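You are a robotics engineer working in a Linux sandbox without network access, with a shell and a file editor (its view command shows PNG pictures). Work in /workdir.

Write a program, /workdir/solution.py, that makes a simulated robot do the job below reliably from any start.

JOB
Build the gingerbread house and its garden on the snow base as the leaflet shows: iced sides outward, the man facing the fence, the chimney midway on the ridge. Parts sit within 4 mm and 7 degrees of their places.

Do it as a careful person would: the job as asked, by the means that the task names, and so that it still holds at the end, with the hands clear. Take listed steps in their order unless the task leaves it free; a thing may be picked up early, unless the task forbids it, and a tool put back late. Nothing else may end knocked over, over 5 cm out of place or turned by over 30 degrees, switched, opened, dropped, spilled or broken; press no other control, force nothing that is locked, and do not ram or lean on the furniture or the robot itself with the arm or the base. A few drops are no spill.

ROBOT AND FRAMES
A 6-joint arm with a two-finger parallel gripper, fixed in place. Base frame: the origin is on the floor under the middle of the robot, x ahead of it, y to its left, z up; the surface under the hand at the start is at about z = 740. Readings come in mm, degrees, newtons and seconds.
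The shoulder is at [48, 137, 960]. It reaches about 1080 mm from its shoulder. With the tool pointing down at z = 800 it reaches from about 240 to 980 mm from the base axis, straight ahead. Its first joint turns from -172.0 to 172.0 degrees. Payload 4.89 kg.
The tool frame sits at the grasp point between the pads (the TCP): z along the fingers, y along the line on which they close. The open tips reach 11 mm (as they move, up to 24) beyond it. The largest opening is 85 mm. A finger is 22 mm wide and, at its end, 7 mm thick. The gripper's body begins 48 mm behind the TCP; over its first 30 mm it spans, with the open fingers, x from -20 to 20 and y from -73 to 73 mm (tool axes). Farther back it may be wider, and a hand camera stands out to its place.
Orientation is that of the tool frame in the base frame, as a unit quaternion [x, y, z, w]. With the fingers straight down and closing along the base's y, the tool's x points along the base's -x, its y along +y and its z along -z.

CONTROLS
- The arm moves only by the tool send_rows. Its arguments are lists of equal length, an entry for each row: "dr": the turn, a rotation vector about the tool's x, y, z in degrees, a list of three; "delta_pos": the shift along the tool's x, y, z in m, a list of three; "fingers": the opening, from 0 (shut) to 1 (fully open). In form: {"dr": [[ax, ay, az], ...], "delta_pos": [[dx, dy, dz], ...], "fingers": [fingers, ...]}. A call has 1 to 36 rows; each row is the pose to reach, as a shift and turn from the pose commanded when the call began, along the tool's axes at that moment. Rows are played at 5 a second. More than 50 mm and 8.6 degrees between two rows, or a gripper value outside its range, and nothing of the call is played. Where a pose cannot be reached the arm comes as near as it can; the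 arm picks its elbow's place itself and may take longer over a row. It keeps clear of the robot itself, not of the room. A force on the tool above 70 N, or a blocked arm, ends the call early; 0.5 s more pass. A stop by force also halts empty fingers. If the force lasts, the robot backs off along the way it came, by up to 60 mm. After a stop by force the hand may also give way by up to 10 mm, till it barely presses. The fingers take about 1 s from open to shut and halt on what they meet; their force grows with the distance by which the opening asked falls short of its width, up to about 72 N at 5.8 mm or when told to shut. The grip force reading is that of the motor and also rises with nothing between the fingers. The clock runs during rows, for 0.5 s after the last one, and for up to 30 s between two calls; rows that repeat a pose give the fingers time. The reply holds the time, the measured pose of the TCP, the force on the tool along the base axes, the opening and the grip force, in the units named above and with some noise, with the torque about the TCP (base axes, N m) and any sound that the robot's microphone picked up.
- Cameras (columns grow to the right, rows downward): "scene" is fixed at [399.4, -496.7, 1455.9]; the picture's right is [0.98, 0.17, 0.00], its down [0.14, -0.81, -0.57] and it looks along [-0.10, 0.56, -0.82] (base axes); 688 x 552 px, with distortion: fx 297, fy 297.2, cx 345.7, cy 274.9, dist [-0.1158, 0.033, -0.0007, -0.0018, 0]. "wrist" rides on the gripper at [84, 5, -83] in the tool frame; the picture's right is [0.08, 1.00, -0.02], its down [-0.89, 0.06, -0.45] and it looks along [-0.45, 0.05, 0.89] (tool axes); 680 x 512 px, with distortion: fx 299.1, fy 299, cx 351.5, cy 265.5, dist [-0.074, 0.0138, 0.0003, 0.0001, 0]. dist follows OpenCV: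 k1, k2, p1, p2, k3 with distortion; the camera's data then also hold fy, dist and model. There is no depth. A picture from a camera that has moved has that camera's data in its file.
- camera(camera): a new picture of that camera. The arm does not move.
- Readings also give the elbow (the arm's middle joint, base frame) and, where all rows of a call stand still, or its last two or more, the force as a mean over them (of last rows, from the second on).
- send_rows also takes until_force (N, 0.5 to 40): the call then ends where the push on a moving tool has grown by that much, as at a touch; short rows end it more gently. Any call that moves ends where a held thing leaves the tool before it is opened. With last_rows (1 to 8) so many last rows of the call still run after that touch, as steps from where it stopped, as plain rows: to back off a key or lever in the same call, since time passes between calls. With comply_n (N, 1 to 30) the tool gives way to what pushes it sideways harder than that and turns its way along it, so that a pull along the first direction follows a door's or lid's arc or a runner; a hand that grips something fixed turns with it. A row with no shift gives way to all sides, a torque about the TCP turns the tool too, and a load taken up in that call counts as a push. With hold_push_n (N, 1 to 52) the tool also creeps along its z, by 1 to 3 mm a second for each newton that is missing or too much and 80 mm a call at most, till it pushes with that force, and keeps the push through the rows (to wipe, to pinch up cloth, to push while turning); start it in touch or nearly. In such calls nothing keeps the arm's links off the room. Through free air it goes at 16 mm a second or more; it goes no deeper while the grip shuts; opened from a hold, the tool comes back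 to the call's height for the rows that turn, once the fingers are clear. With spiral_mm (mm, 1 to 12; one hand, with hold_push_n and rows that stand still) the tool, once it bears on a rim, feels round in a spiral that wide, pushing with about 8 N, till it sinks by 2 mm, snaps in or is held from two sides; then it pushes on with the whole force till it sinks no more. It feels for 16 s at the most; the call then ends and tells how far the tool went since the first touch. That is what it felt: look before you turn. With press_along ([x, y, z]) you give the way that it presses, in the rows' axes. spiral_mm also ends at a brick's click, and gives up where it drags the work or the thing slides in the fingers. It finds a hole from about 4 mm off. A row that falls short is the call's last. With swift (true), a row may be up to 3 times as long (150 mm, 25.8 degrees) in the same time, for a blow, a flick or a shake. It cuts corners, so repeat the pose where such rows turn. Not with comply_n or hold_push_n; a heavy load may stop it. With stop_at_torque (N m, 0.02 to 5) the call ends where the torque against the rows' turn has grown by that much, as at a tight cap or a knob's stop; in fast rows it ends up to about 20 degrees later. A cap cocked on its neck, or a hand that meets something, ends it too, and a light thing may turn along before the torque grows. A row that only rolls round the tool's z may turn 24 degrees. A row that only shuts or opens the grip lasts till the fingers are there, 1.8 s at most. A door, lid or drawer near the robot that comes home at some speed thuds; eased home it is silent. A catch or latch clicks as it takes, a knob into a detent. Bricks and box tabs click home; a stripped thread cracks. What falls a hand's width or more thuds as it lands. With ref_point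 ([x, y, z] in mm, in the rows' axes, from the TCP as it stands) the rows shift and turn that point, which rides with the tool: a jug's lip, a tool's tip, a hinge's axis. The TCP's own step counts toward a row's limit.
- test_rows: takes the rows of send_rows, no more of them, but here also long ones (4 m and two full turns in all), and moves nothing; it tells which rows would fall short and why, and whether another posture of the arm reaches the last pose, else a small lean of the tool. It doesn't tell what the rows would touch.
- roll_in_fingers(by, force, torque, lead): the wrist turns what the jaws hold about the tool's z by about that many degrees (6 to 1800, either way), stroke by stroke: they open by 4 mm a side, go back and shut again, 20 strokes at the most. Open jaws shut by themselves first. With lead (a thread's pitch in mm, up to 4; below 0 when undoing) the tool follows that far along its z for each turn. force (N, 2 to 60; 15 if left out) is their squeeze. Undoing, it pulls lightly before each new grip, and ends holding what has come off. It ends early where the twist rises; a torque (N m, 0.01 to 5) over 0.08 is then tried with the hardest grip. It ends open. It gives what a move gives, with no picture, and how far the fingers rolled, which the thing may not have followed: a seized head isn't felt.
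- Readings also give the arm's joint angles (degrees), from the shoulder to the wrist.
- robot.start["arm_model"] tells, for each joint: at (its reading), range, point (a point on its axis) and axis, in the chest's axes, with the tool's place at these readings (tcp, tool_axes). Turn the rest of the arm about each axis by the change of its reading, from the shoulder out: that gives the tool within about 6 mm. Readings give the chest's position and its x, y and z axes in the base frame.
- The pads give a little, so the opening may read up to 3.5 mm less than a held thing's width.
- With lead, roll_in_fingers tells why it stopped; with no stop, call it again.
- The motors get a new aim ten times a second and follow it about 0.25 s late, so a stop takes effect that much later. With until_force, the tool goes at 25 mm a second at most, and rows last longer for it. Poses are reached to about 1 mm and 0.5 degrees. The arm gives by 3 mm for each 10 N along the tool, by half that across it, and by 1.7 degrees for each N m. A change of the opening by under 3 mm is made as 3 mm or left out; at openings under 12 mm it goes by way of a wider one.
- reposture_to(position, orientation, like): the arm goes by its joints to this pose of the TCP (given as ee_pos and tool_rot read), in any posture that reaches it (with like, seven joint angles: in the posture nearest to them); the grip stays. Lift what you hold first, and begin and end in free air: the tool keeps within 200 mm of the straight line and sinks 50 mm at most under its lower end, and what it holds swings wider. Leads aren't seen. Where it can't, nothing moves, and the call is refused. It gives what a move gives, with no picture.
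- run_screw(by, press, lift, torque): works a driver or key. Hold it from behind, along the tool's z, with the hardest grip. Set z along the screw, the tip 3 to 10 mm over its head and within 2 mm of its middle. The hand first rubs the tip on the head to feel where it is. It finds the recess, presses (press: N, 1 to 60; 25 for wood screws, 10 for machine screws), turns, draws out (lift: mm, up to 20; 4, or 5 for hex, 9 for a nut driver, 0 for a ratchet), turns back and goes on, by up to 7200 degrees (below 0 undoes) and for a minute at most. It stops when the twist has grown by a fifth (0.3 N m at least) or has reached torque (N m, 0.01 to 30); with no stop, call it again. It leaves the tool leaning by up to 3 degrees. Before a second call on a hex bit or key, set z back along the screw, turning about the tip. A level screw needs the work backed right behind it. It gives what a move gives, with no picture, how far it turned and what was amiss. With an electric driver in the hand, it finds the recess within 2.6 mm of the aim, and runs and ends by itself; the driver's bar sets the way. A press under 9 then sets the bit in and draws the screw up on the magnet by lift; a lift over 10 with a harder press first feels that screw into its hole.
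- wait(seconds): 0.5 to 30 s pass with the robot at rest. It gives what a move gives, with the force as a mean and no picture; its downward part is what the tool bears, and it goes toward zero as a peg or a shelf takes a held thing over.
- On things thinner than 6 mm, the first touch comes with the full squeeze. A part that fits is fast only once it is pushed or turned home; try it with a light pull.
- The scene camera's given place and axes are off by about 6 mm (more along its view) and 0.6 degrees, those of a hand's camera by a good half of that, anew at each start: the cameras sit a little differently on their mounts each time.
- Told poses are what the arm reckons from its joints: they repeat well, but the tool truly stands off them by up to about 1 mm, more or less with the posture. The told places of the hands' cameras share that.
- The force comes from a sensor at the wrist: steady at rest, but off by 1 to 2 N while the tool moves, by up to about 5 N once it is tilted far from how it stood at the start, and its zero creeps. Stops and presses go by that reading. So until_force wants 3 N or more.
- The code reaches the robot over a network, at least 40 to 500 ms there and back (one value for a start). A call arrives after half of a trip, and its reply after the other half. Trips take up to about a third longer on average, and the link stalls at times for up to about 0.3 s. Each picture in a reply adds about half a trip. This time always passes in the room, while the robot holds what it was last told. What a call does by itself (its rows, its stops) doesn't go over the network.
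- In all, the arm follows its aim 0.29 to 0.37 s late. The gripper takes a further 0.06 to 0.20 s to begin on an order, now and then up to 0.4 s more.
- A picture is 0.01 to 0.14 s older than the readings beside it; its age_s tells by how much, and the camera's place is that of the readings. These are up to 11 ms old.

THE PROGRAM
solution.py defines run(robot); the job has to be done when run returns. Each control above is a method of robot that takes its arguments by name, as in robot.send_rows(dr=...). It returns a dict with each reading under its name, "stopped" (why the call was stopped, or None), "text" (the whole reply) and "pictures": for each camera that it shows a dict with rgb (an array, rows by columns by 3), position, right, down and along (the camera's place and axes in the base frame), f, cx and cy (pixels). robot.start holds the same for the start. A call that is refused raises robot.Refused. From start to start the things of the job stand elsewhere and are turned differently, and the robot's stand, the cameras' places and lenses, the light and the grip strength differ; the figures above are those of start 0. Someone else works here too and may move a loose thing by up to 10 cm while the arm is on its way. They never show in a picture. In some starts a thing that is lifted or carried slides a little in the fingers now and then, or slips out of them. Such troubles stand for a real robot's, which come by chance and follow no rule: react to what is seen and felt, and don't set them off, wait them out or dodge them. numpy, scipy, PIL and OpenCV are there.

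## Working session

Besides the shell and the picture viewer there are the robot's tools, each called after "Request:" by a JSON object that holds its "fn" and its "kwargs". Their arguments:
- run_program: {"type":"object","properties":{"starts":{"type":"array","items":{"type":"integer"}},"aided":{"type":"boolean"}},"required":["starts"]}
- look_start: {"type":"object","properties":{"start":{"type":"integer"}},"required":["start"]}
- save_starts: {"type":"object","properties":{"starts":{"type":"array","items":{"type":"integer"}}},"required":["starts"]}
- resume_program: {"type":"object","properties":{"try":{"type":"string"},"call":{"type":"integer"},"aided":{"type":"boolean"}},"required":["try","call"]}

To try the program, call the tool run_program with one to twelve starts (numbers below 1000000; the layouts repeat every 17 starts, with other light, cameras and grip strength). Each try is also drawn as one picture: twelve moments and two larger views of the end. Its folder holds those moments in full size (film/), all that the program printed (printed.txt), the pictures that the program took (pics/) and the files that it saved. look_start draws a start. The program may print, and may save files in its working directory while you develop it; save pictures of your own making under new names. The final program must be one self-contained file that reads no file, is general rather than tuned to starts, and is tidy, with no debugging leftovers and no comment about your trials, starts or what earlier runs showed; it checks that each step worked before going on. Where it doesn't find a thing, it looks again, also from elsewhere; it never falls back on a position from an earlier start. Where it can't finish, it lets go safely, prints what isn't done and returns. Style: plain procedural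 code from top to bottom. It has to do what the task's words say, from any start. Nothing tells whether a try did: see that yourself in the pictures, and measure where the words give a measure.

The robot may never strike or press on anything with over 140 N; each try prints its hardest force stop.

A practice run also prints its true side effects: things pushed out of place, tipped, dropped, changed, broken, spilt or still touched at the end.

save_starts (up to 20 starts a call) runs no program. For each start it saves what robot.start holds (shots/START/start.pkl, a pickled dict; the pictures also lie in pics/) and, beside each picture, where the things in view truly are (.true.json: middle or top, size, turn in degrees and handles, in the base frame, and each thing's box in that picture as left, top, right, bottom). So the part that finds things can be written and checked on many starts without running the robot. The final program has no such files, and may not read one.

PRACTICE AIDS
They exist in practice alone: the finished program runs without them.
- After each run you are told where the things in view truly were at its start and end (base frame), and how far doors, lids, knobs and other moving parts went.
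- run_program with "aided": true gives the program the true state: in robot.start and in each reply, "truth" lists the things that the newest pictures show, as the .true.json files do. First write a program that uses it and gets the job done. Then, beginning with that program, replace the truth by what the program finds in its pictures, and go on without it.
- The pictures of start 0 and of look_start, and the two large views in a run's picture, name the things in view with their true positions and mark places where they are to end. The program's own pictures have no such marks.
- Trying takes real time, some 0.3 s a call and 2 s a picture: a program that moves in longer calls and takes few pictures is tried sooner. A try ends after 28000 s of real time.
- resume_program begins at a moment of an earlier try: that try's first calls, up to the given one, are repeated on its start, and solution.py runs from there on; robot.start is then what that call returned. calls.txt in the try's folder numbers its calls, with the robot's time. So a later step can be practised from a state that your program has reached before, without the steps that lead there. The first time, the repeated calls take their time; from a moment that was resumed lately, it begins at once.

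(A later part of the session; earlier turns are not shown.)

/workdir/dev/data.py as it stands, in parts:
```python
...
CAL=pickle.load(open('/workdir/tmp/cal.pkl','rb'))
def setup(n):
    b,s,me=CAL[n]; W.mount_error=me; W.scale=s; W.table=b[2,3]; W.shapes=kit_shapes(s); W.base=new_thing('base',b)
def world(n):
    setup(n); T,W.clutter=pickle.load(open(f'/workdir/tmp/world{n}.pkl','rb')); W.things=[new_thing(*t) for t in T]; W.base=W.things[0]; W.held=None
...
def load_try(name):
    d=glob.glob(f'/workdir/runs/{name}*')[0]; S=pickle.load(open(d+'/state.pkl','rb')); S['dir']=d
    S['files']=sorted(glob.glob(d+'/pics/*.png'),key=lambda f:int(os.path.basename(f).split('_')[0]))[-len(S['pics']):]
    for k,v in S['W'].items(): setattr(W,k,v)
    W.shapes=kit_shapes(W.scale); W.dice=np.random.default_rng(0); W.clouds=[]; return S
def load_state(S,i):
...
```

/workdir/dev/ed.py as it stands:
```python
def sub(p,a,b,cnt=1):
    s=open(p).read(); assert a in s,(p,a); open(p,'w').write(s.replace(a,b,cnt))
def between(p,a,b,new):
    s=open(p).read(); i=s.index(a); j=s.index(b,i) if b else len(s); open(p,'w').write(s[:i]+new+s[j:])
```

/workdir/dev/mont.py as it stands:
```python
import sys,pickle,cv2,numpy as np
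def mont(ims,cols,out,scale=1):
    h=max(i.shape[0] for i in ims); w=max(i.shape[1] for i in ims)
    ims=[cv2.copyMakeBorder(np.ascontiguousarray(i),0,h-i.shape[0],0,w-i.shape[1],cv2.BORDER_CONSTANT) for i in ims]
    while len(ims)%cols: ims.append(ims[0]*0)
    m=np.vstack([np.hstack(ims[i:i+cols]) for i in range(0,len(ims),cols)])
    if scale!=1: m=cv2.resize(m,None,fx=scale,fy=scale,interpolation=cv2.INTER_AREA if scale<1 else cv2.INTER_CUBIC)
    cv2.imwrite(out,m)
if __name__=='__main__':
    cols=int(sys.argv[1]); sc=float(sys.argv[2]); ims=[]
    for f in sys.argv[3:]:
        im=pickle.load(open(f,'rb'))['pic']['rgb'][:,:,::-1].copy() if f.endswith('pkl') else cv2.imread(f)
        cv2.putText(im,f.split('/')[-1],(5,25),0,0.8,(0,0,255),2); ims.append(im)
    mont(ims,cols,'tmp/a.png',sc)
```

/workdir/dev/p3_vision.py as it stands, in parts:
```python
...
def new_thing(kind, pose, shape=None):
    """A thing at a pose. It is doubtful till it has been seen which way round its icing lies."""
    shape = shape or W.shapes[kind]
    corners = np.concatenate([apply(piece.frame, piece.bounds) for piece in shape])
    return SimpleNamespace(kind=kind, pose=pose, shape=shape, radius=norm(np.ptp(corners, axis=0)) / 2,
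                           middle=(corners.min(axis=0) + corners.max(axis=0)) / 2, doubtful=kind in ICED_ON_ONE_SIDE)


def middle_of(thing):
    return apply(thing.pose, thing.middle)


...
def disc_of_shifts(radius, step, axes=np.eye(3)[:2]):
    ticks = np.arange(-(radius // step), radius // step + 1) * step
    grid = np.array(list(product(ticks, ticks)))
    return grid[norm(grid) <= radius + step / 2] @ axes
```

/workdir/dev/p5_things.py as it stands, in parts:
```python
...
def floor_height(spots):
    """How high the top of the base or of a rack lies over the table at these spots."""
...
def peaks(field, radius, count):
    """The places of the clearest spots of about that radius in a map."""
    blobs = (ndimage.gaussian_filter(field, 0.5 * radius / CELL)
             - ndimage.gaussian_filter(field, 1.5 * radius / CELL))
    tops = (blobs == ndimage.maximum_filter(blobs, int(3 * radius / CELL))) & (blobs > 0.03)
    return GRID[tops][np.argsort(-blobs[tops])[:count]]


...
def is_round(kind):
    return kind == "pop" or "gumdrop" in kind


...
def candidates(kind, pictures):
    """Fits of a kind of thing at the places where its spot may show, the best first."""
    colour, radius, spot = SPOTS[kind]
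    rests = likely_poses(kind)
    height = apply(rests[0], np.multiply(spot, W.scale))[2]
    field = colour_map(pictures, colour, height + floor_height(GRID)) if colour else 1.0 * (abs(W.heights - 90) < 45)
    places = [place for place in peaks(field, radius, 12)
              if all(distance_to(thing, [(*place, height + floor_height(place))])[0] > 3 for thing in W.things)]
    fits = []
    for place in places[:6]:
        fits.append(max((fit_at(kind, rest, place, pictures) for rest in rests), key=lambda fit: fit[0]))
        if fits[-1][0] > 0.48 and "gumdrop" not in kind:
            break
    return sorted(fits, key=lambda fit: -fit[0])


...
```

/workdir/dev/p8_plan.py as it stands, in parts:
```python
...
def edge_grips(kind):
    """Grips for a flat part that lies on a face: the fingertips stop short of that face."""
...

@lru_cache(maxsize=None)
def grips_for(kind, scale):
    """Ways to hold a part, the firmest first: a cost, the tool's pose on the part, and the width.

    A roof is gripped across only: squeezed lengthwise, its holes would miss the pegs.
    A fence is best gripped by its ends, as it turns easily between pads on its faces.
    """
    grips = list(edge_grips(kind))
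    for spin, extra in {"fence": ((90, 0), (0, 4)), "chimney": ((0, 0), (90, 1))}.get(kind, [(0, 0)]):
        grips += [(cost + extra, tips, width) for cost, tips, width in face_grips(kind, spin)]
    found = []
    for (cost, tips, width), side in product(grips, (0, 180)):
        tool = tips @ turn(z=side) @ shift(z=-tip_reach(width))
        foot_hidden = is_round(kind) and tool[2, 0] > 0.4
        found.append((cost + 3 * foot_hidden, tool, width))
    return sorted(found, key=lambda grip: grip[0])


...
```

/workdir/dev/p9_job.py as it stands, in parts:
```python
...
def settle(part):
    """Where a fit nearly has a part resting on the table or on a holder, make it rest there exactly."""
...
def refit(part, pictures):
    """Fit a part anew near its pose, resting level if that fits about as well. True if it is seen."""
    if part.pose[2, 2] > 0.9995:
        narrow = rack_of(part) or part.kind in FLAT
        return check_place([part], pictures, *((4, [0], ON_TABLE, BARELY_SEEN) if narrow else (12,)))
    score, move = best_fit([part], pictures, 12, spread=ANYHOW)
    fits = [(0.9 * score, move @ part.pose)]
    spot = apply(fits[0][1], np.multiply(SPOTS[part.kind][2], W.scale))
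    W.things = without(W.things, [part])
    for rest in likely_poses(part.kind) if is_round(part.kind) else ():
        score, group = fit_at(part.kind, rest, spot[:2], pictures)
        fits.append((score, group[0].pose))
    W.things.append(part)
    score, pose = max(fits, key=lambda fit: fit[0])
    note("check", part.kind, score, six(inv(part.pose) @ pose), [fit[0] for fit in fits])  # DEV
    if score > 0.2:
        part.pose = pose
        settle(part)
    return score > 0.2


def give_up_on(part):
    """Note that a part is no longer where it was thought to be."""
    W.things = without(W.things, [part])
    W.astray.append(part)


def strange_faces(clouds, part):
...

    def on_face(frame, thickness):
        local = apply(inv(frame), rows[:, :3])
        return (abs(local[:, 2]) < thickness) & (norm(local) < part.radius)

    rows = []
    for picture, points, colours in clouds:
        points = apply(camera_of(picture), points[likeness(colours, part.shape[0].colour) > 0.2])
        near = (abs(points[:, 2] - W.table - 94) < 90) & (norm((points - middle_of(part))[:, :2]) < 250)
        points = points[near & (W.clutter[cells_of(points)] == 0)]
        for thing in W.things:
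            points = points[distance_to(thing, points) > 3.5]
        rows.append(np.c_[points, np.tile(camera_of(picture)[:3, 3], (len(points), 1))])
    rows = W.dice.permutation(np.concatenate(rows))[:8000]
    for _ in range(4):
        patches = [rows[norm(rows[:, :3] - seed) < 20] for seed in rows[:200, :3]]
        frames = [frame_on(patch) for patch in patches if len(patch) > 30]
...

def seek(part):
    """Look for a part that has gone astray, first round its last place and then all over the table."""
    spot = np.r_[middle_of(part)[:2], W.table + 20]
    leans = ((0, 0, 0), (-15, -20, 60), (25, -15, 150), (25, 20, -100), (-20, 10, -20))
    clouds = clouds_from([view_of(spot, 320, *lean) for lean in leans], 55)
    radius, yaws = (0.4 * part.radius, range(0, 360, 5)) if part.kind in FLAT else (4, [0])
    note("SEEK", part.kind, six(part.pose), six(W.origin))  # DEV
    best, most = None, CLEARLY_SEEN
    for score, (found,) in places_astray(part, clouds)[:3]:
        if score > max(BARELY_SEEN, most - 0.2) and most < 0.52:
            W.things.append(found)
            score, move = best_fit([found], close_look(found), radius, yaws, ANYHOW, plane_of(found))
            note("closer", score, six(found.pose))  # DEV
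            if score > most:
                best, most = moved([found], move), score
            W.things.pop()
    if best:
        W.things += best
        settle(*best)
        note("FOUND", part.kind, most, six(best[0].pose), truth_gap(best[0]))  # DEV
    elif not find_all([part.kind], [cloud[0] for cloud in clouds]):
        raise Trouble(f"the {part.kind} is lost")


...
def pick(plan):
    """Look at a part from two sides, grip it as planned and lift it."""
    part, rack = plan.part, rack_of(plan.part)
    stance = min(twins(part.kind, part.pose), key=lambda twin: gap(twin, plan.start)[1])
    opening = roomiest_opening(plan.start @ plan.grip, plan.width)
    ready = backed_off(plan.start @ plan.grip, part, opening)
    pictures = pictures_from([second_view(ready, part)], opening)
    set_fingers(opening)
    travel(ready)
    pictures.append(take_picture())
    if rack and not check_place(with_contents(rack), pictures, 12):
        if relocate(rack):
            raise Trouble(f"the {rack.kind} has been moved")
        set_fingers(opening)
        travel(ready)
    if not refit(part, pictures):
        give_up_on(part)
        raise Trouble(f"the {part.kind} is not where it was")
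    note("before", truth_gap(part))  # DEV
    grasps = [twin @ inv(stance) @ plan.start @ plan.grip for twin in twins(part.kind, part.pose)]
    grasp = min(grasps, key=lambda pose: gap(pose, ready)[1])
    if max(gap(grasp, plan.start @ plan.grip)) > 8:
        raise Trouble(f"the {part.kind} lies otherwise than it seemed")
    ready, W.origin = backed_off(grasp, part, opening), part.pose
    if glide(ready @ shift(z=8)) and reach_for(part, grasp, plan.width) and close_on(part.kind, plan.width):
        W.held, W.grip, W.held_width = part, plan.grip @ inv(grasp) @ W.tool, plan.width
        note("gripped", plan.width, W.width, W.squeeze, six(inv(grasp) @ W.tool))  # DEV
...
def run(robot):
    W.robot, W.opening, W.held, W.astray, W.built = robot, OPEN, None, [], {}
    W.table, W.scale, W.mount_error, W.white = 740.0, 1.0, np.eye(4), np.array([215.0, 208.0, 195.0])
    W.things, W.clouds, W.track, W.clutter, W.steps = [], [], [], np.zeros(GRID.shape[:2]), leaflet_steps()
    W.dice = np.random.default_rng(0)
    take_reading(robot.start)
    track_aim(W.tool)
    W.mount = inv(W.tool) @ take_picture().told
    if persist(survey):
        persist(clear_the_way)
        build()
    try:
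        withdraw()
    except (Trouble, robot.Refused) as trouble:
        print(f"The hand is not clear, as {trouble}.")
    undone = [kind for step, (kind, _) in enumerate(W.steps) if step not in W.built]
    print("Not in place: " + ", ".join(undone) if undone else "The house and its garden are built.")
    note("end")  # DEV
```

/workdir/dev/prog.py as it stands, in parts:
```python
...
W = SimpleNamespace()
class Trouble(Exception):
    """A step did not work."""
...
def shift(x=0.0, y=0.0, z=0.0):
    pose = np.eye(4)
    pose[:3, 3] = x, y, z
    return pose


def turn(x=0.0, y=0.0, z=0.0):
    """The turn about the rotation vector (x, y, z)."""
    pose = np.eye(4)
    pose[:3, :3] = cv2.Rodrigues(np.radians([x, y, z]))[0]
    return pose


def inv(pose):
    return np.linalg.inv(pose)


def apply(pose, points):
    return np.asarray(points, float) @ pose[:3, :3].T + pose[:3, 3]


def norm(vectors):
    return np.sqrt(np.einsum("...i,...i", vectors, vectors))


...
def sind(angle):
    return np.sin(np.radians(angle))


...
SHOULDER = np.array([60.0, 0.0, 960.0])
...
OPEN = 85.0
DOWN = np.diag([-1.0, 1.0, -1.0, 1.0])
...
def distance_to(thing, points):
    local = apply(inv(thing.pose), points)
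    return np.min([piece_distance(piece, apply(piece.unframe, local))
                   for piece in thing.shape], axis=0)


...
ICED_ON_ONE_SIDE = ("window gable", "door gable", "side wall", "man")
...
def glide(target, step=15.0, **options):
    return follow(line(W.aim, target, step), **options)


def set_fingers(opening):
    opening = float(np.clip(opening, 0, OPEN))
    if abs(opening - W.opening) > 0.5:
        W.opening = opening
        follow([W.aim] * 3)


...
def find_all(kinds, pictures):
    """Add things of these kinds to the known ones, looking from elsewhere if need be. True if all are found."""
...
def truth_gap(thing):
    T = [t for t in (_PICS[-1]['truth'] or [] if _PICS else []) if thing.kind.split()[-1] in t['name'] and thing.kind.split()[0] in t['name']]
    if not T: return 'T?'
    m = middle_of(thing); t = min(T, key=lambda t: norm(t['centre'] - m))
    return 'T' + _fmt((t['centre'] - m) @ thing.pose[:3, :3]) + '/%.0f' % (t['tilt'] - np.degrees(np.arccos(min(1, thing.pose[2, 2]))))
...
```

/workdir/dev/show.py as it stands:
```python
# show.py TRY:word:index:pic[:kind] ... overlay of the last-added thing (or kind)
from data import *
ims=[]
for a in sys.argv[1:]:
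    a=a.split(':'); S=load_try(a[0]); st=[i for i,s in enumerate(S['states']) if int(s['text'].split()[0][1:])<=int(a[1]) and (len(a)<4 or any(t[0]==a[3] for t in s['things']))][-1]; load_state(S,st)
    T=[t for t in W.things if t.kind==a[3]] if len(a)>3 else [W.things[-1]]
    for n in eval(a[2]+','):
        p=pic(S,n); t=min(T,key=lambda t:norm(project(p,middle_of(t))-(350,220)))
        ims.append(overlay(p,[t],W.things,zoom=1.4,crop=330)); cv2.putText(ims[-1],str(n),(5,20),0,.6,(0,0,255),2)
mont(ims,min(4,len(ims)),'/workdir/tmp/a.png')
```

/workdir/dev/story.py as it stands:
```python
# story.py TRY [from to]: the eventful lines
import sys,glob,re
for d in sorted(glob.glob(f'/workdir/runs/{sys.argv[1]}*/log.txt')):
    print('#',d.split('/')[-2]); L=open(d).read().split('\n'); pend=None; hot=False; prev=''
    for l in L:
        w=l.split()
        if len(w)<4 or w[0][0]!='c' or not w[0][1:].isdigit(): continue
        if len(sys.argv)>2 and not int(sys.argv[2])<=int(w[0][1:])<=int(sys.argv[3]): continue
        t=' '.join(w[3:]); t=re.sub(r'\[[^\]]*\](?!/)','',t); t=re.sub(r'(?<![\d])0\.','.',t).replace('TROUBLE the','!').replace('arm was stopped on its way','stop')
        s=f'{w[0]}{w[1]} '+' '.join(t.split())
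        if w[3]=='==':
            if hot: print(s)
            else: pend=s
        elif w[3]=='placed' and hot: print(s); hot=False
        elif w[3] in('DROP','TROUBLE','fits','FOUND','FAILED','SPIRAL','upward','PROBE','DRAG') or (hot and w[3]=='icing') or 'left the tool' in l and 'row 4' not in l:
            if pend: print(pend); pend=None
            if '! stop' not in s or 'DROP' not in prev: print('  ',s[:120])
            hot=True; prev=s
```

View /workdir/tmp/a.png

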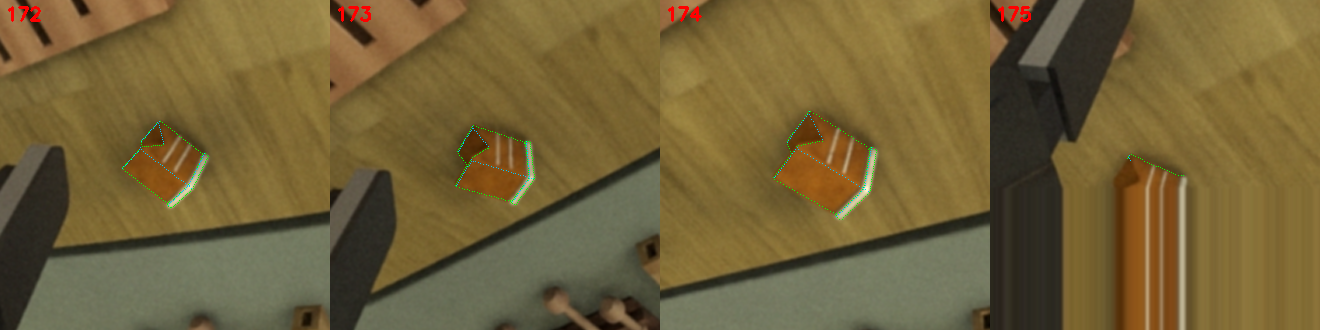

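```bash
cd /workdir/dev && python3 - <<'E'
from ed import *
P='p9_job.py'
sub(P,'''    if score > 0.2:
        part.pose = pose
        settle(part)
    return score > 0.2
''','''    if score < (0.2 if is_round(part.kind) else 0.33):
        return False
    part.pose = pose
    settle(part)
    return True
''')
sub(P,'''    set_fingers(opening)
    glide(ready)
    raise Trouble(f"the fingers''','''    set_fingers(opening)
    glide(ready)
    give_up_on(part)
    raise Trouble(f"the fingers''')
sub(P,'''    spot = np.r_[middle_of(part)[:2], W.table + 20]
    leans =''','''    spot = next_spot(part)
    part.searched.append(spot)
    leans =''')
sub(P,'''def seek(part):
''','''def next_spot(part):
    """The spot within reach that is nearest to a lost part's last place, and well away from those searched."""
    spots = disc_of_shifts(600, 30) + (*middle_of(part)[:2], W.table + 20)
    costs = norm(spots - middle_of(part)) + 2 * np.maximum(0, abs(norm((spots - SHOULDER)[:, :2]) - 650) - 250)
    for searched in part.searched:
        costs += 3 * np.maximum(0, 270 - norm(spots - searched)) + np.maximum(0, 400 - spots[:, 0])
    return spots[costs.argmin()]


def seek(part):
''')
sub(P,"(norm((points - middle_of(part))[:, :2]) < 250)","(norm((points - part.searched[-1])[:, :2]) < 250)")
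sub(P,'''    if not refit(part, pictures):
        give_up_on(part)
''','''    if not refit(part, pictures):
        W.mirages.append(part)
        give_up_on(part)
''')
sub(P,"W.robot, W.opening, W.held, W.astray, W.built = robot, OPEN, None, [], {}","W.robot, W.opening, W.held, W.astray, W.mirages, W.built = robot, OPEN, None, [], [], {}")
sub('p5_things.py','''    places = [place for place in peaks(field, radius, 12)
              if all(distance_to(thing, [(*place, height + floor_height(place))])[0] > 3 for thing in W.things)]
''','''    ruled_out = W.things + [thing for thing in W.mirages if thing.kind == kind]
    places = [place for place in peaks(field, radius, 12)
              if all(distance_to(thing, [(*place, height + floor_height(place))])[0] > 3 for thing in ruled_out)]
''')
sub('p3_vision.py','''                           middle=(corners.min(axis=0) + corners.max(axis=0)) / 2, doubtful=kind in ICED_ON_ONE_SIDE)''','''                           middle=(corners.min(axis=0) + corners.max(axis=0)) / 2,
                           doubtful=kind in ICED_ON_ONE_SIDE, searched=[])''')
E
grep -n "def moved" -A4 p3_vision.py; grep -n "def disc_of_shifts" -A6 p3_vision.py
```

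```text
163:def moved(things, move):
164-    return [new_thing(thing.kind, move @ thing.pose, thing.shape) for thing in things]
165-
166-
167-def refine(things, pictures, spread, others=(), frame=None, radius=5.0):
219:def disc_of_shifts(radius, step, axes=np.eye(3)[:2]):
220-    ticks = np.arange(-(radius // step), radius // step + 1) * step
221-    grid = np.array(list(product(ticks, ticks)))
222-    return grid[norm(grid) <= radius + step / 2] @ axes
```

```bash
cd /workdir/dev && python3 - <<'E'
from ed import *
P='p9_job.py'
sub(P,'''        W.mirages.append(part)
        give_up_on(part)
''','''        give_up_on(part)
''')
sub(P,'''truth_gap(best[0]))  # DEV
    elif not find_all(''','''truth_gap(best[0]))  # DEV
        return
    W.mirages.append(part)
    if not find_all(''')
sub('p8_plan.py','''@lru_cache(maxsize=None)
def grips_for''','''def righting_grips():
    """Slanting grips on a gumdrop with which the fingers clear the table both when it lies and when it stands."""
    for lean, side in product((35, 45, 55), (0, 180)):
        corner = shift(2 - 8 * W.scale, 0, 1.8 + 22 * sind(lean)) @ turn(y=lean)
        yield 6.0, turn(z=side) @ corner @ shift(11) @ DOWN, 16 * W.scale


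@lru_cache(maxsize=None)
def grips_for''')
sub('p8_plan.py',"grips = list(edge_grips(kind))",'grips = list(righting_grips() if "gumdrop" in kind else edge_grips(kind))')
sub('data.py',"W.clouds=[]; return S","W.clouds=[]; W.mirages=[]; return S")
sub('data.py',"def setup(n):\n","def setup(n):\n    W.mirages=[]\n")
E
./build.sh; OMP_NUM_THREADS=1 python3 t52.py "039_start256:679:yellow gumdrop"; python3 story.py 039_start26[12] | cut -c1-110; OMP_NUM_THREADS=1 python3 judge.py 039_start26[12]; grep -hE " (lean|UPRIGHT)" ../runs/039_start26[12]/log.txt | cut -d' ' -f1,4- | cut -c1-110
```

```text
yellow gumdrop [461.61   4.81 738.68  42.52 -82.53  42.52] [1. 0. 0.] 1796 take 190 [30, 35, 45, 55, 60, 75, 90, 120, 150] put 28 [0, 15, 30, 60] both 0
  park [ 591.82 -133.95  731.18] ('12.9', np.float64(15.032323373314647), array([0., 0., 1.]), array([-16.63,  42.44,  66.12]), array([ 42.84,  15.36, -15.95]))
  park [ 598.42 -143.08  738.68] ('6.4', np.float64(15.023166088075408), array([1., 0., 0.]), array([ -0.  ,   0.  , 105.51]), array([ -0.  ,  -0.  , 126.14]))
# 039_start261
c170p48 == side wall 9.76 7.14
   c185p50 DROP side wall 9 35 233.09
   c212p60 fits (.16 .16 .07 -.00 -.00 -.00 .15 .08 .67 -.29 .26 .47)
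   c221p64 FOUND side wall .69 T[-.6 -1.3 -.8]/-6
   c225p66 icing side wall -1.00
   c225p66 upward .00 .00
c225p66 == PARK side wall wall rack 11.06 71.42
   c283p72 icing side wall 3.00
   c283p72 upward -.75 1.00
c283p72 == PARK side wall wall rack 7.84 7.14
c314p75 == side wall 2.95 7.14
c352p81 placed side wall .77 1.76 2.63 T[-.3 .6 -.4]/-0 (.77 .64 .64)
c531p108 == lower tree 1.65 6.12
   c550p110 DROP lower tree 13 23 236.49
   c577p120 fits (.53 .02 .02 .61 .61)
   c585p124 FOUND lower tree .60 T[-.1 .8 1.7]/0
c585p124 == PARK lower tree figure rack 13.17 33.26
c623p128 == lower tree 1.65 6.12
c686p134 placed lower tree .64 2.40 .45 T[-1.2 -1.1 -.7]/-0 (.64 .53 .53)
c777p151 == yellow gumdrop 6.08 16.31
   c795p153 DROP yellow gumdrop 8 28 246.49
   c823p164 fits (.65 .33 .10 -.04 .00 .00 .01 .03)
   c831p168 FOUND yellow gumdrop .79 T?
c831p168 == PARK yellow gumdrop None 10.26 16.31
c856p171 == yellow gumdrop 6.06 16.31
c896p176 placed yellow gumdrop .88 .77 .67 T? (.88 .72)
c934p181 == pop 8.50 22.32
   c939p183 ! pop lies otherwise than it seemed
c939p183 == pop 8.10 22.32
c979p188 placed pop .78 .73 .63 T[.4 .2 -.6]/-0 (.78 .69)
c979p188 == PARK pop None 6.68 22.32
   c991p190 DROP pop 11 17 92.29
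   c1019p201 fits (.60 .00 .01)
   c1027p205 FOUND pop .69 T[-.5 .2 .0]/-0
c1027p205 == pop 8.10 22.32
c1067p210 placed pop .57 1.92 3.72 T[.8 1.3 -.5]/5 (.57 .53)
# 039_start262
c189p51 == PARK door gable None 11.09 6.97
   c206p53 DROP door gable 1 17 173.74
   c233p63 fits (.22 .18 .13 .11 .08 -.00 .35 .12 -.31 .66 .62 -.16)
   c242p67 FOUND door gable .58 T[.1 -.9 .4]/-0
   c246p69 icing door gable -1.82
c246p69 == door gable 6.67 6.97
c285p75 placed door gable .65 1.67 .27 T[-.3 -.7 -.7]/-0 (.65 .58 .58)
c530p108 == upper tree 4.45 5.97
   c553p110 DROP upper tree 12 20 188.74
   c580p120 fits (.17 .16 .10 .05 .00 .04 .07 .46 .29 .40 .12)
   c604p132 FOUND upper tree .42 T[-.7 -.0 -.5]/0
c604p132 == upper tree 4.45 5.97
c640p138 placed upper tree .50 1.62 1.24 T[.2 .2 -.7]/-0 (.50 .43 .43)
c640p138 == purple gumdrop 3.68 15.92
   c661p140 DROP purple gumdrop 11 21 157.44
   c689p151 fits (.69 .15 .14 .08 .06 .00 .01 .06)
   c697p155 FOUND purple gumdrop .78 T?
c697p155 == PARK purple gumdrop None 16.50 15.92
c718p158 == purple gumdrop 3.68 15.92
c756p163 placed purple gumdrop .62 1.55 3.12 T? (.62 .44)
c756p163 == yellow gumdrop 5.76 15.92
   c769p165 DROP yellow gumdrop 14 25 186.34
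   c797p176 fits (.52 .10 .00 .00 .00 .00 .00 .08)
   c805p180 FOUND yellow gumdrop .72 T?
c805p180 == PARK yellow gumdrop None 10.94 15.92
c825p183 == yellow gumdrop 5.73 15.92
c871p188 placed yellow gumdrop .84 .35 2.41 T? (.84 .71)
c1111p220 == fence 1.40 63.72
   c1191p236 TROUBLE not seen home
c1191p236 placed purple gumdrop .86 .49 2.68 T? (.86 .78)
261 15 worst mm 1.0 roof panel-; tilt 0.0 biscuit fence+
262 15 worst mm 0.9 roof panel-; tilt 0.0 biscuit fence+
c979 lean 0.83 [0.1 0.4] T[0.4 0.2 -0.6]/-0
c1067 lean 0.69 [3.0 -0.9] T[0.8 1.3 -0.5]/5
c1067 UPRIGHT [0.0 0.0 -61.1] [0.0 -0.0]
c1077 lean 0.78 [3.3 -1.3] T[1.6 0.7 -0.6]/5
c1077 UPRIGHT [0.0 0.0 -55.8] [0.0 -0.0]
c1086 lean 0.74 [-1.5 2.3] T[-1.8 -0.6 -0.5]/3
c1086 UPRIGHT [0.0 0.0 -21.0] [-0.0 0.0]
c1095 lean 0.73 [-1.1 -0.6] T[-0.9 -1.2 -0.6]/-0
c1250 lean 0.76 [-0.0 1.0] T[1.7 -0.2 -0.6]/-0
c1250 lean 0.78 [-0.6 0.9] T[-1.4 0.7 -0.5]/-0
c955 lean 0.76 [-0.1 -0.1] T[0.4 1.2 -0.6]/-0
c1003 lean 0.74 [-1.5 -3.9] T[0.7 3.3 -0.5]/4
c1003 UPRIGHT [0.0 0.0 58.1] [-0.0 -0.0]
c1013 lean 0.69 [1.9 2.4] T[-0.7 -1.0 -0.5]/4
c1013 UPRIGHT [0.0 0.0 75.9] [0.0 0.0]
c1022 lean 0.69 [-0.1 -1.4] T[-0.0 1.2 -0.5]/-0
c1191 lean 0.68 [-0.1 0.5] T[0.4 0.1 -1.1]/-0
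c1191 lean 0.68 [-0.0 -0.3] T[-0.3 -0.3 -1.2]/-0
c1225 lean 0.65 [0.8 0.0] T[-0.4 0.5 -0.9]/-0
c1225 lean 0.73 [0.7 -0.6] T[-0.9 0.1 -1.0]/-0
```

```bash
cd /workdir && awk '{c=substr($1,2)+0} c>=1183 && c<=1225' runs/039_start262/log.txt | grep -E "gumdrop|TROUBLE|closer|fits" | cut -c1-120; grep -hE "placed [a-z]+ gumdrop" runs/03[5-9]*/log.txt | awk '{printf "%s/%s ",$7,$8}' | sed 's/0\././g'; echo; grep -hE "placed chimney" runs/03[5-9]*/log.txt | awk '{printf "%s/%s/%s ",$6,$7,$8}'| sed 's/0\././g'
```

```text
c1191 p236 t2534 TROUBLE not seen home
c1191 p236 t2534 placed purple gumdrop 0.86 0.49 2.68 T? (0.86 0.78)
c1191 p236 t2534 placed yellow gumdrop 0.65 1.42 0.80 T? (0.65 0.57)
c1191 p236 t2534 placed red gumdrop 0.82 1.12 0.04 T? (0.82 0.69)
c1225 p246 t2620 placed purple gumdrop 0.78 2.54 0.17 T? (0.78 0.55)
c1225 p246 t2620 placed yellow gumdrop 0.61 2.14 2.36 T? (0.61 0.55)
c1225 p246 t2620 placed red gumdrop 0.70 1.75 1.01 T? (0.70 0.55)
.83/1.05 .79/1.26 .70/1.92 .70/3.57 .77/2.17 .63/2.12 .74/1.68 .78/2.19 .63/1.97 .74/3.22 .79/1.79 .62/2.10 .61/2.43 .94/1.66 .73/2.42 .76/.71 .77/1.46 .63/.88 .70/.85 .67/1.17 .40/2.10 .80/1.95 .55/1.46 .60/1.70 .78/1.08 .82/1.14 .59/1.58 .81/.99 .69/.85 .49/1.24 .66/.61 .80/1.46 .67/2.04 .70/2.58 .80/1.66 .67/2.36 .77/1.41 .77/.55 .45/1.79 .79/1.60 .81/3.27 .63/1.14 .51/2.17 .82/1.07 .44/2.30 .85/.97 .59/1.49 .66/.92 .64/2.53 .90/1.36 .68/.61 .78/2.40 .72/1.57 .73/1.39 .79/2.05 .77/.58 .62/2.70 .71/.88 .73/.78 .66/1.80 .77/.71 .74/.52 .65/2.07 .83/.37 .62/1.50 .63/.80 .52/2.22 .83/.63 .70/2.40 .90/.39 .88/.77 .49/1.43 .71/.88 .85/.75 .00/1.74 .61/1.39 .62/1.55 .84/.35 .54/.38 .86/.49 .65/1.42 .82/1.12 .78/2.54 .61/2.14 .70/1.75 
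.62/.76/2.35 .58/.87/.29 .55/1.01/1.56 .54/.68/1.67 .57/1.04/1.99 .56/1.71/.87 .63/.28/2.77 .60/2.99/9.01 .51/.85/1.40 .55/.58/3.19 .58/.91/.44 .48/1.61/2.78 .44/6.37/15.89 .59/.29/2.57 .61/.74/.92 .64/1.02/.47 .62/.39/3.66 .59/.77/.85 .50/.85/.20 .52/1.35/.56 .61/.72/2.39 .59/2.98/6.21 .52/1.72/.57 .53/1.73/1.69 .51/.73/.41 .55/.89/2.65 .68/.94/1.68 .61/1.10/2.01 .44/.84/.49 .46/1.21/1.44 .49/.67/1.06 .46/1.31/.63 .53/1.89/2.01 
```

```bash
cd /workdir && awk '{c=substr($1,2)+0} c>=1175 && c<=1225' runs/039_start262/log.txt | grep -vE "gumdrop|closing| pop|lean|man |fence|tree" | cut -c1-150; grep -HE "placed chimney" runs/03[5-9]*/log.txt | awk '$8>5 || $7>2.5' | cut -c1-130; cd dev; OMP_NUM_THREADS=1 python3 show.py "039_start262:1190:229,230,231,232:chimney" "039_start262:1191:233,234,235,236:chimney"
```

```text
c1175 p228 t2499 check base 0.59 [1.3 -0.3 0.1 -0.0 -0.0 0.1]
c1183 p232 t2513 check base 0.65 [-0.4 0.8 0.2 0.0 0.0 -0.0]
c1183 p232 t2513 placed chimney 0.46 1.31 0.63 T? (0.46 0.38)
c1191 p236 t2534 check base 0.69 [0.4 -0.3 0.4 0.0 0.1 0.1]
c1191 p236 t2534 TROUBLE not seen home
c1196 p238 t2551 before T[-0.4 -0.3 1.9]/-0
c1200 p238 t2559 gripped 5.97 5.60 4.70 [-0.5 0.1 -0.0 -0.2 -0.0 0.2]
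c1204 p239 t2565 in hand 5.60 4.50 T[-0.1 -0.3 1.1]/-0
c1204 p239 t2565 check base 0.57 [0.5 -0.3 0.1 0.0 0.0 -0.1]
c1209 p239 t2587 left [-0.3 0.3 -2.7 0.0 -0.0 0.2] [0.1 -0.8 2.3]
c1217 p242 t2606 check base 0.57 [-0.2 0.8 -0.2 0.0 0.0 -0.0]
c1225 p246 t2620 check base 0.62 [-0.6 -1.4 -0.1 0.0 0.0 -0.0]
c1225 p246 t2620 placed chimney 0.53 1.89 2.01 T? (0.53 0.45)
runs/037_start247/log.txt:c338 p81 t677 placed chimney 0.60 2.99 9.01 T? (0.55 0.60)
runs/037_start249/log.txt:c334 p75 t640 placed chimney 0.44 6.37 15.89 T? (0.40 0.44)
runs/037_start253/log.txt:c472 p82 t832 placed chimney 0.59 2.98 6.21 T? (0.55 0.59)
```

View /workdir/tmp/a.png

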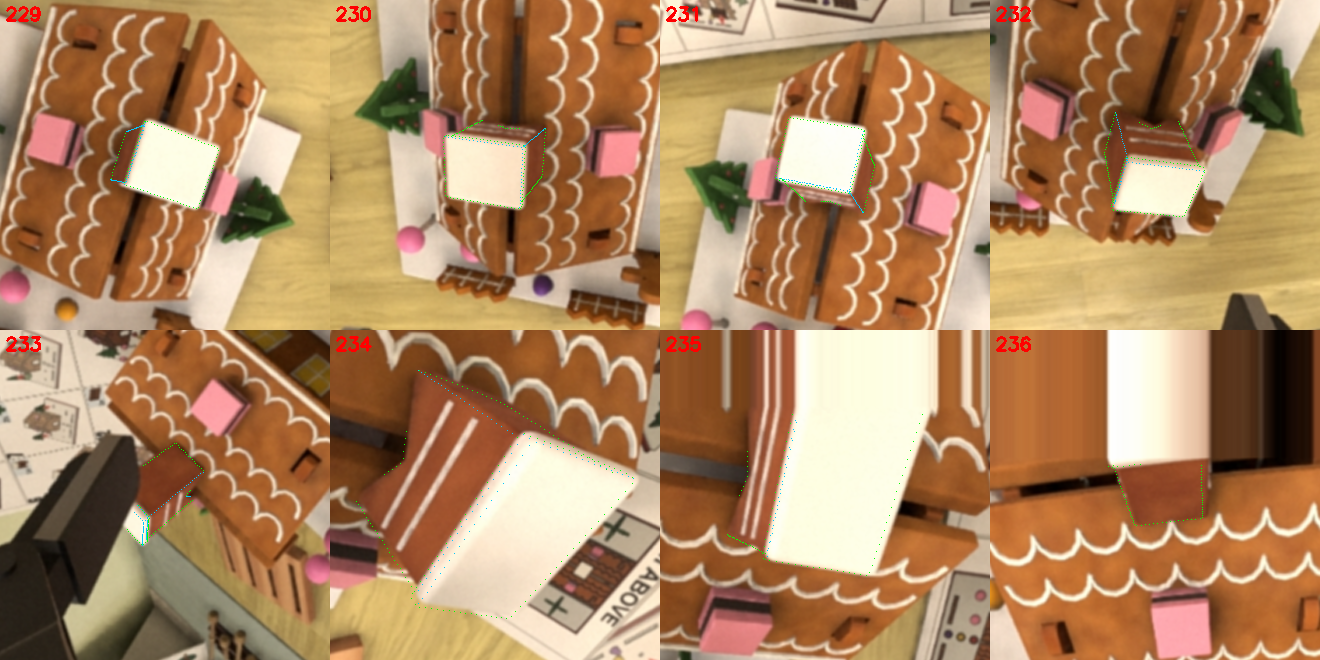

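```bash
cd /workdir && grep -E "placed upper" runs/039_start262/log.txt | cut -c1-130; grep -hE "placed upper" runs/03[579]*/log.txt | awk '{printf "%s/%s/%s ",$7,$8,$9}'| sed 's/0\././g' | cut -c1-1500; cd dev; OMP_NUM_THREADS=1 python3 show.py "039_start262:1191:233,234,235,236:upper tree"; grep -n '"upper tree"' -A3 p2_shapes.py | cut -c1-170; sed -n '/^def view_faces/,/^def [a-z_]*(/p' p7_icing.py
```

```text
c530 p108 t1152 placed upper tree 0.60 1.86 1.24 T[-0.3 0.2 -0.0]/-0 (0.60 0.49 0.49)
c640 p138 t1404 placed upper tree 0.50 1.62 1.24 T[0.2 0.2 -0.7]/-0 (0.50 0.43 0.43)
c1183 p232 t2513 placed upper tree 0.56 0.80 1.19 T[0.1 0.3 0.1]/-0 (0.56 0.47 0.47)
c1183 p232 t2513 placed upper tree 0.41 1.96 8.35 T[-0.6 -0.4 0.1]/-0 (0.35 0.41 0.40)
c1191 p236 t2534 placed upper tree 0.52 1.98 8.28 T[-0.4 0.1 -0.1]/-0 (0.52 0.43 0.32)
c1217 p242 t2606 placed upper tree 0.56 1.09 0.69 T[-0.8 0.5 0.1]/-0 (0.56 0.47 0.47)
c1225 p246 t2620 placed upper tree 0.50 2.05 0.59 T[1.2 0.6 -0.3]/-0 (0.50 0.41 0.41)
c1225 p246 t2620 placed upper tree 0.64 2.21 1.54 T[0.7 -0.1 0.1]/-0 (0.64 0.54 0.54)
.65/1.07/.63 .71/1.16/1.49 .61/1.41/.38 .76/2.15/1.03 .61/1.03/.56 .71/2.35/.85 .61/1.00/.69 .74/2.67/.92 .70/1.87/1.98 .68/2.07/1.02 .67/1.65/1.54 .63/1.80/.27 .51/2.31/1.60 .50/2.01/1.73 .43/1.40/.72 .50/1.64/.55 .56/2.16/.39 .56/1.84/2.79 .50/1.45/1.13 .61/2.91/1.40 .56/1.81/.43 .60/1.92/.24 .63/1.57/1.05 .60/1.58/.30 .69/1.72/1.40 .66/.91/1.32 .64/1.83/1.16 .60/1.37/.21 .61/1.41/2.46 .53/.94/.88 .65/1.16/.45 .64/1.76/1.70 .58/1.51/1.53 .54/1.36/1.12 .52/1.72/1.29 .48/1.54/.20 .48/1.92/1.69 .43/1.47/1.62 .44/.99/.52 .49/1.28/1.16 .65/1.69/1.33 .61/1.40/1.18 .57/1.66/.72 .62/1.28/.79 .63/1.60/2.10 .61/2.17/1.68 .49/1.73/1.16 .51/1.97/1.51 .59/1.51/.61 .58/1.36/1.92 .58/1.87/.76 .56/1.66/.77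 .60/1.86/1.24 .50/1.62/1.24 .56/.80/1.19 .41/1.96/8.35 .52/1.98/8.28 .56/1.09/.69 .50/2.05/.59 .64/2.21/1.54 
182:                          ("upper tree", 45, 19), ("upper tree", 45, 57)]}
183:FOOT_WIDTHS = {"side wall": 94, "gable": 110, "fence": 64, "man": 32, "lower tree": 20, "upper tree": 57}
184-GUMDROP_HOLES = {"purple": (0, -98), "yellow": (0, -68), "red": (0, -38)}
185-POP_HOLES = ((-46, -48), (-100, -52))
186-POP_STICK = 55.0
187:FLAT = ("window gable", "door gable", "side wall", "lower tree", "upper tree", "man", "fence")
188-ICED_ON_ONE_SIDE = ("window gable", "door gable", "side wall", "man")
189-
190-
--
236:        "upper tree": flat(upper_tree, 6, "green"),
237-        "roof": [slab(box(143.5, 82.4), 0, 7, "brown", [box(10, 15, x, -10) for x in (-55, 55)]),
238-                 slab(box(22, 22, 0, -4.7), 7, 21.4, "pink"),
239-                 slab(box(138, 3, 0, -37), 7, 8.5, "white")],
def view_faces(pose, middle, distance, aside=0.0, rise=1.25):
    """Pictures from before and behind things that stand, or lie, in that pose."""
    ways = [unit(pose[:3, :3] @ (aside, side, 0) + (0, 0, rise)) for side in (-1, 1)]
    return pictures_from([view_from(middle, way, distance) for way in ways])


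def study_rack(rack):
```

View /workdir/tmp/a.png

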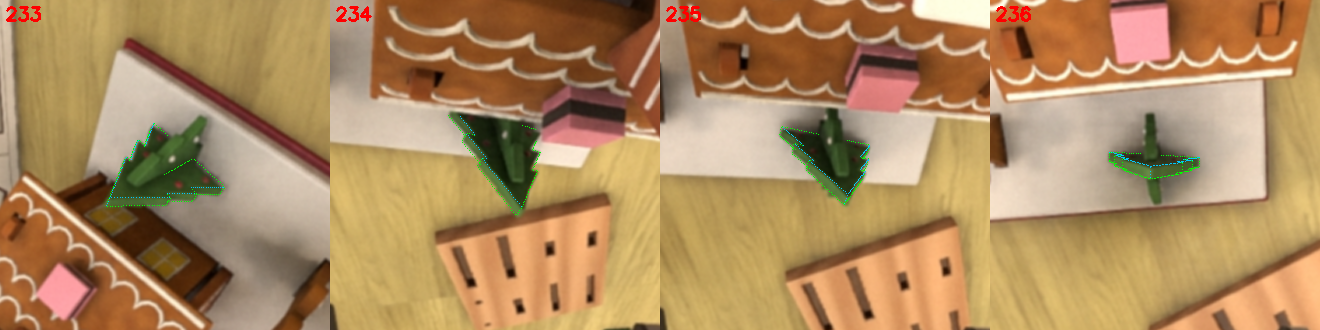

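```bash
cd /workdir/dev && OMP_NUM_THREADS=1 python3 - <<'E'
from data import *
for d in sorted(glob.glob('/workdir/runs/03[2579]*')):
    n=os.path.basename(d); S=load_try(n); last={}; out=[]; b=None
    for i,p in enumerate(S['pics']):
        T=p['truth'] or []; b=next((t for t in T if t['name']=='snow base'),b)
        for t in T:
            if b and t['name']=='upper tree half':
                l=apply(inv(shift(*b['centre'])@turn(z=b['yaw'])),t['centre'])/W.scale
                if abs(abs(l[0])-108)<4 and abs(l[2]-50)<3:
                    y=(t['yaw']-b['yaw'])%180-90; k=l[0]>0
                    if abs(y-last.get(k,0))>1.5: out.append('p%d/c%d %s %.0f'%(i+1,p['call'],'+-'[int(k)],y)); last[k]=y
    if out: print(n,out)
E
```

```text
039_start262 ['p166/c776 - -8', 'p240/c1212 - 0']
```

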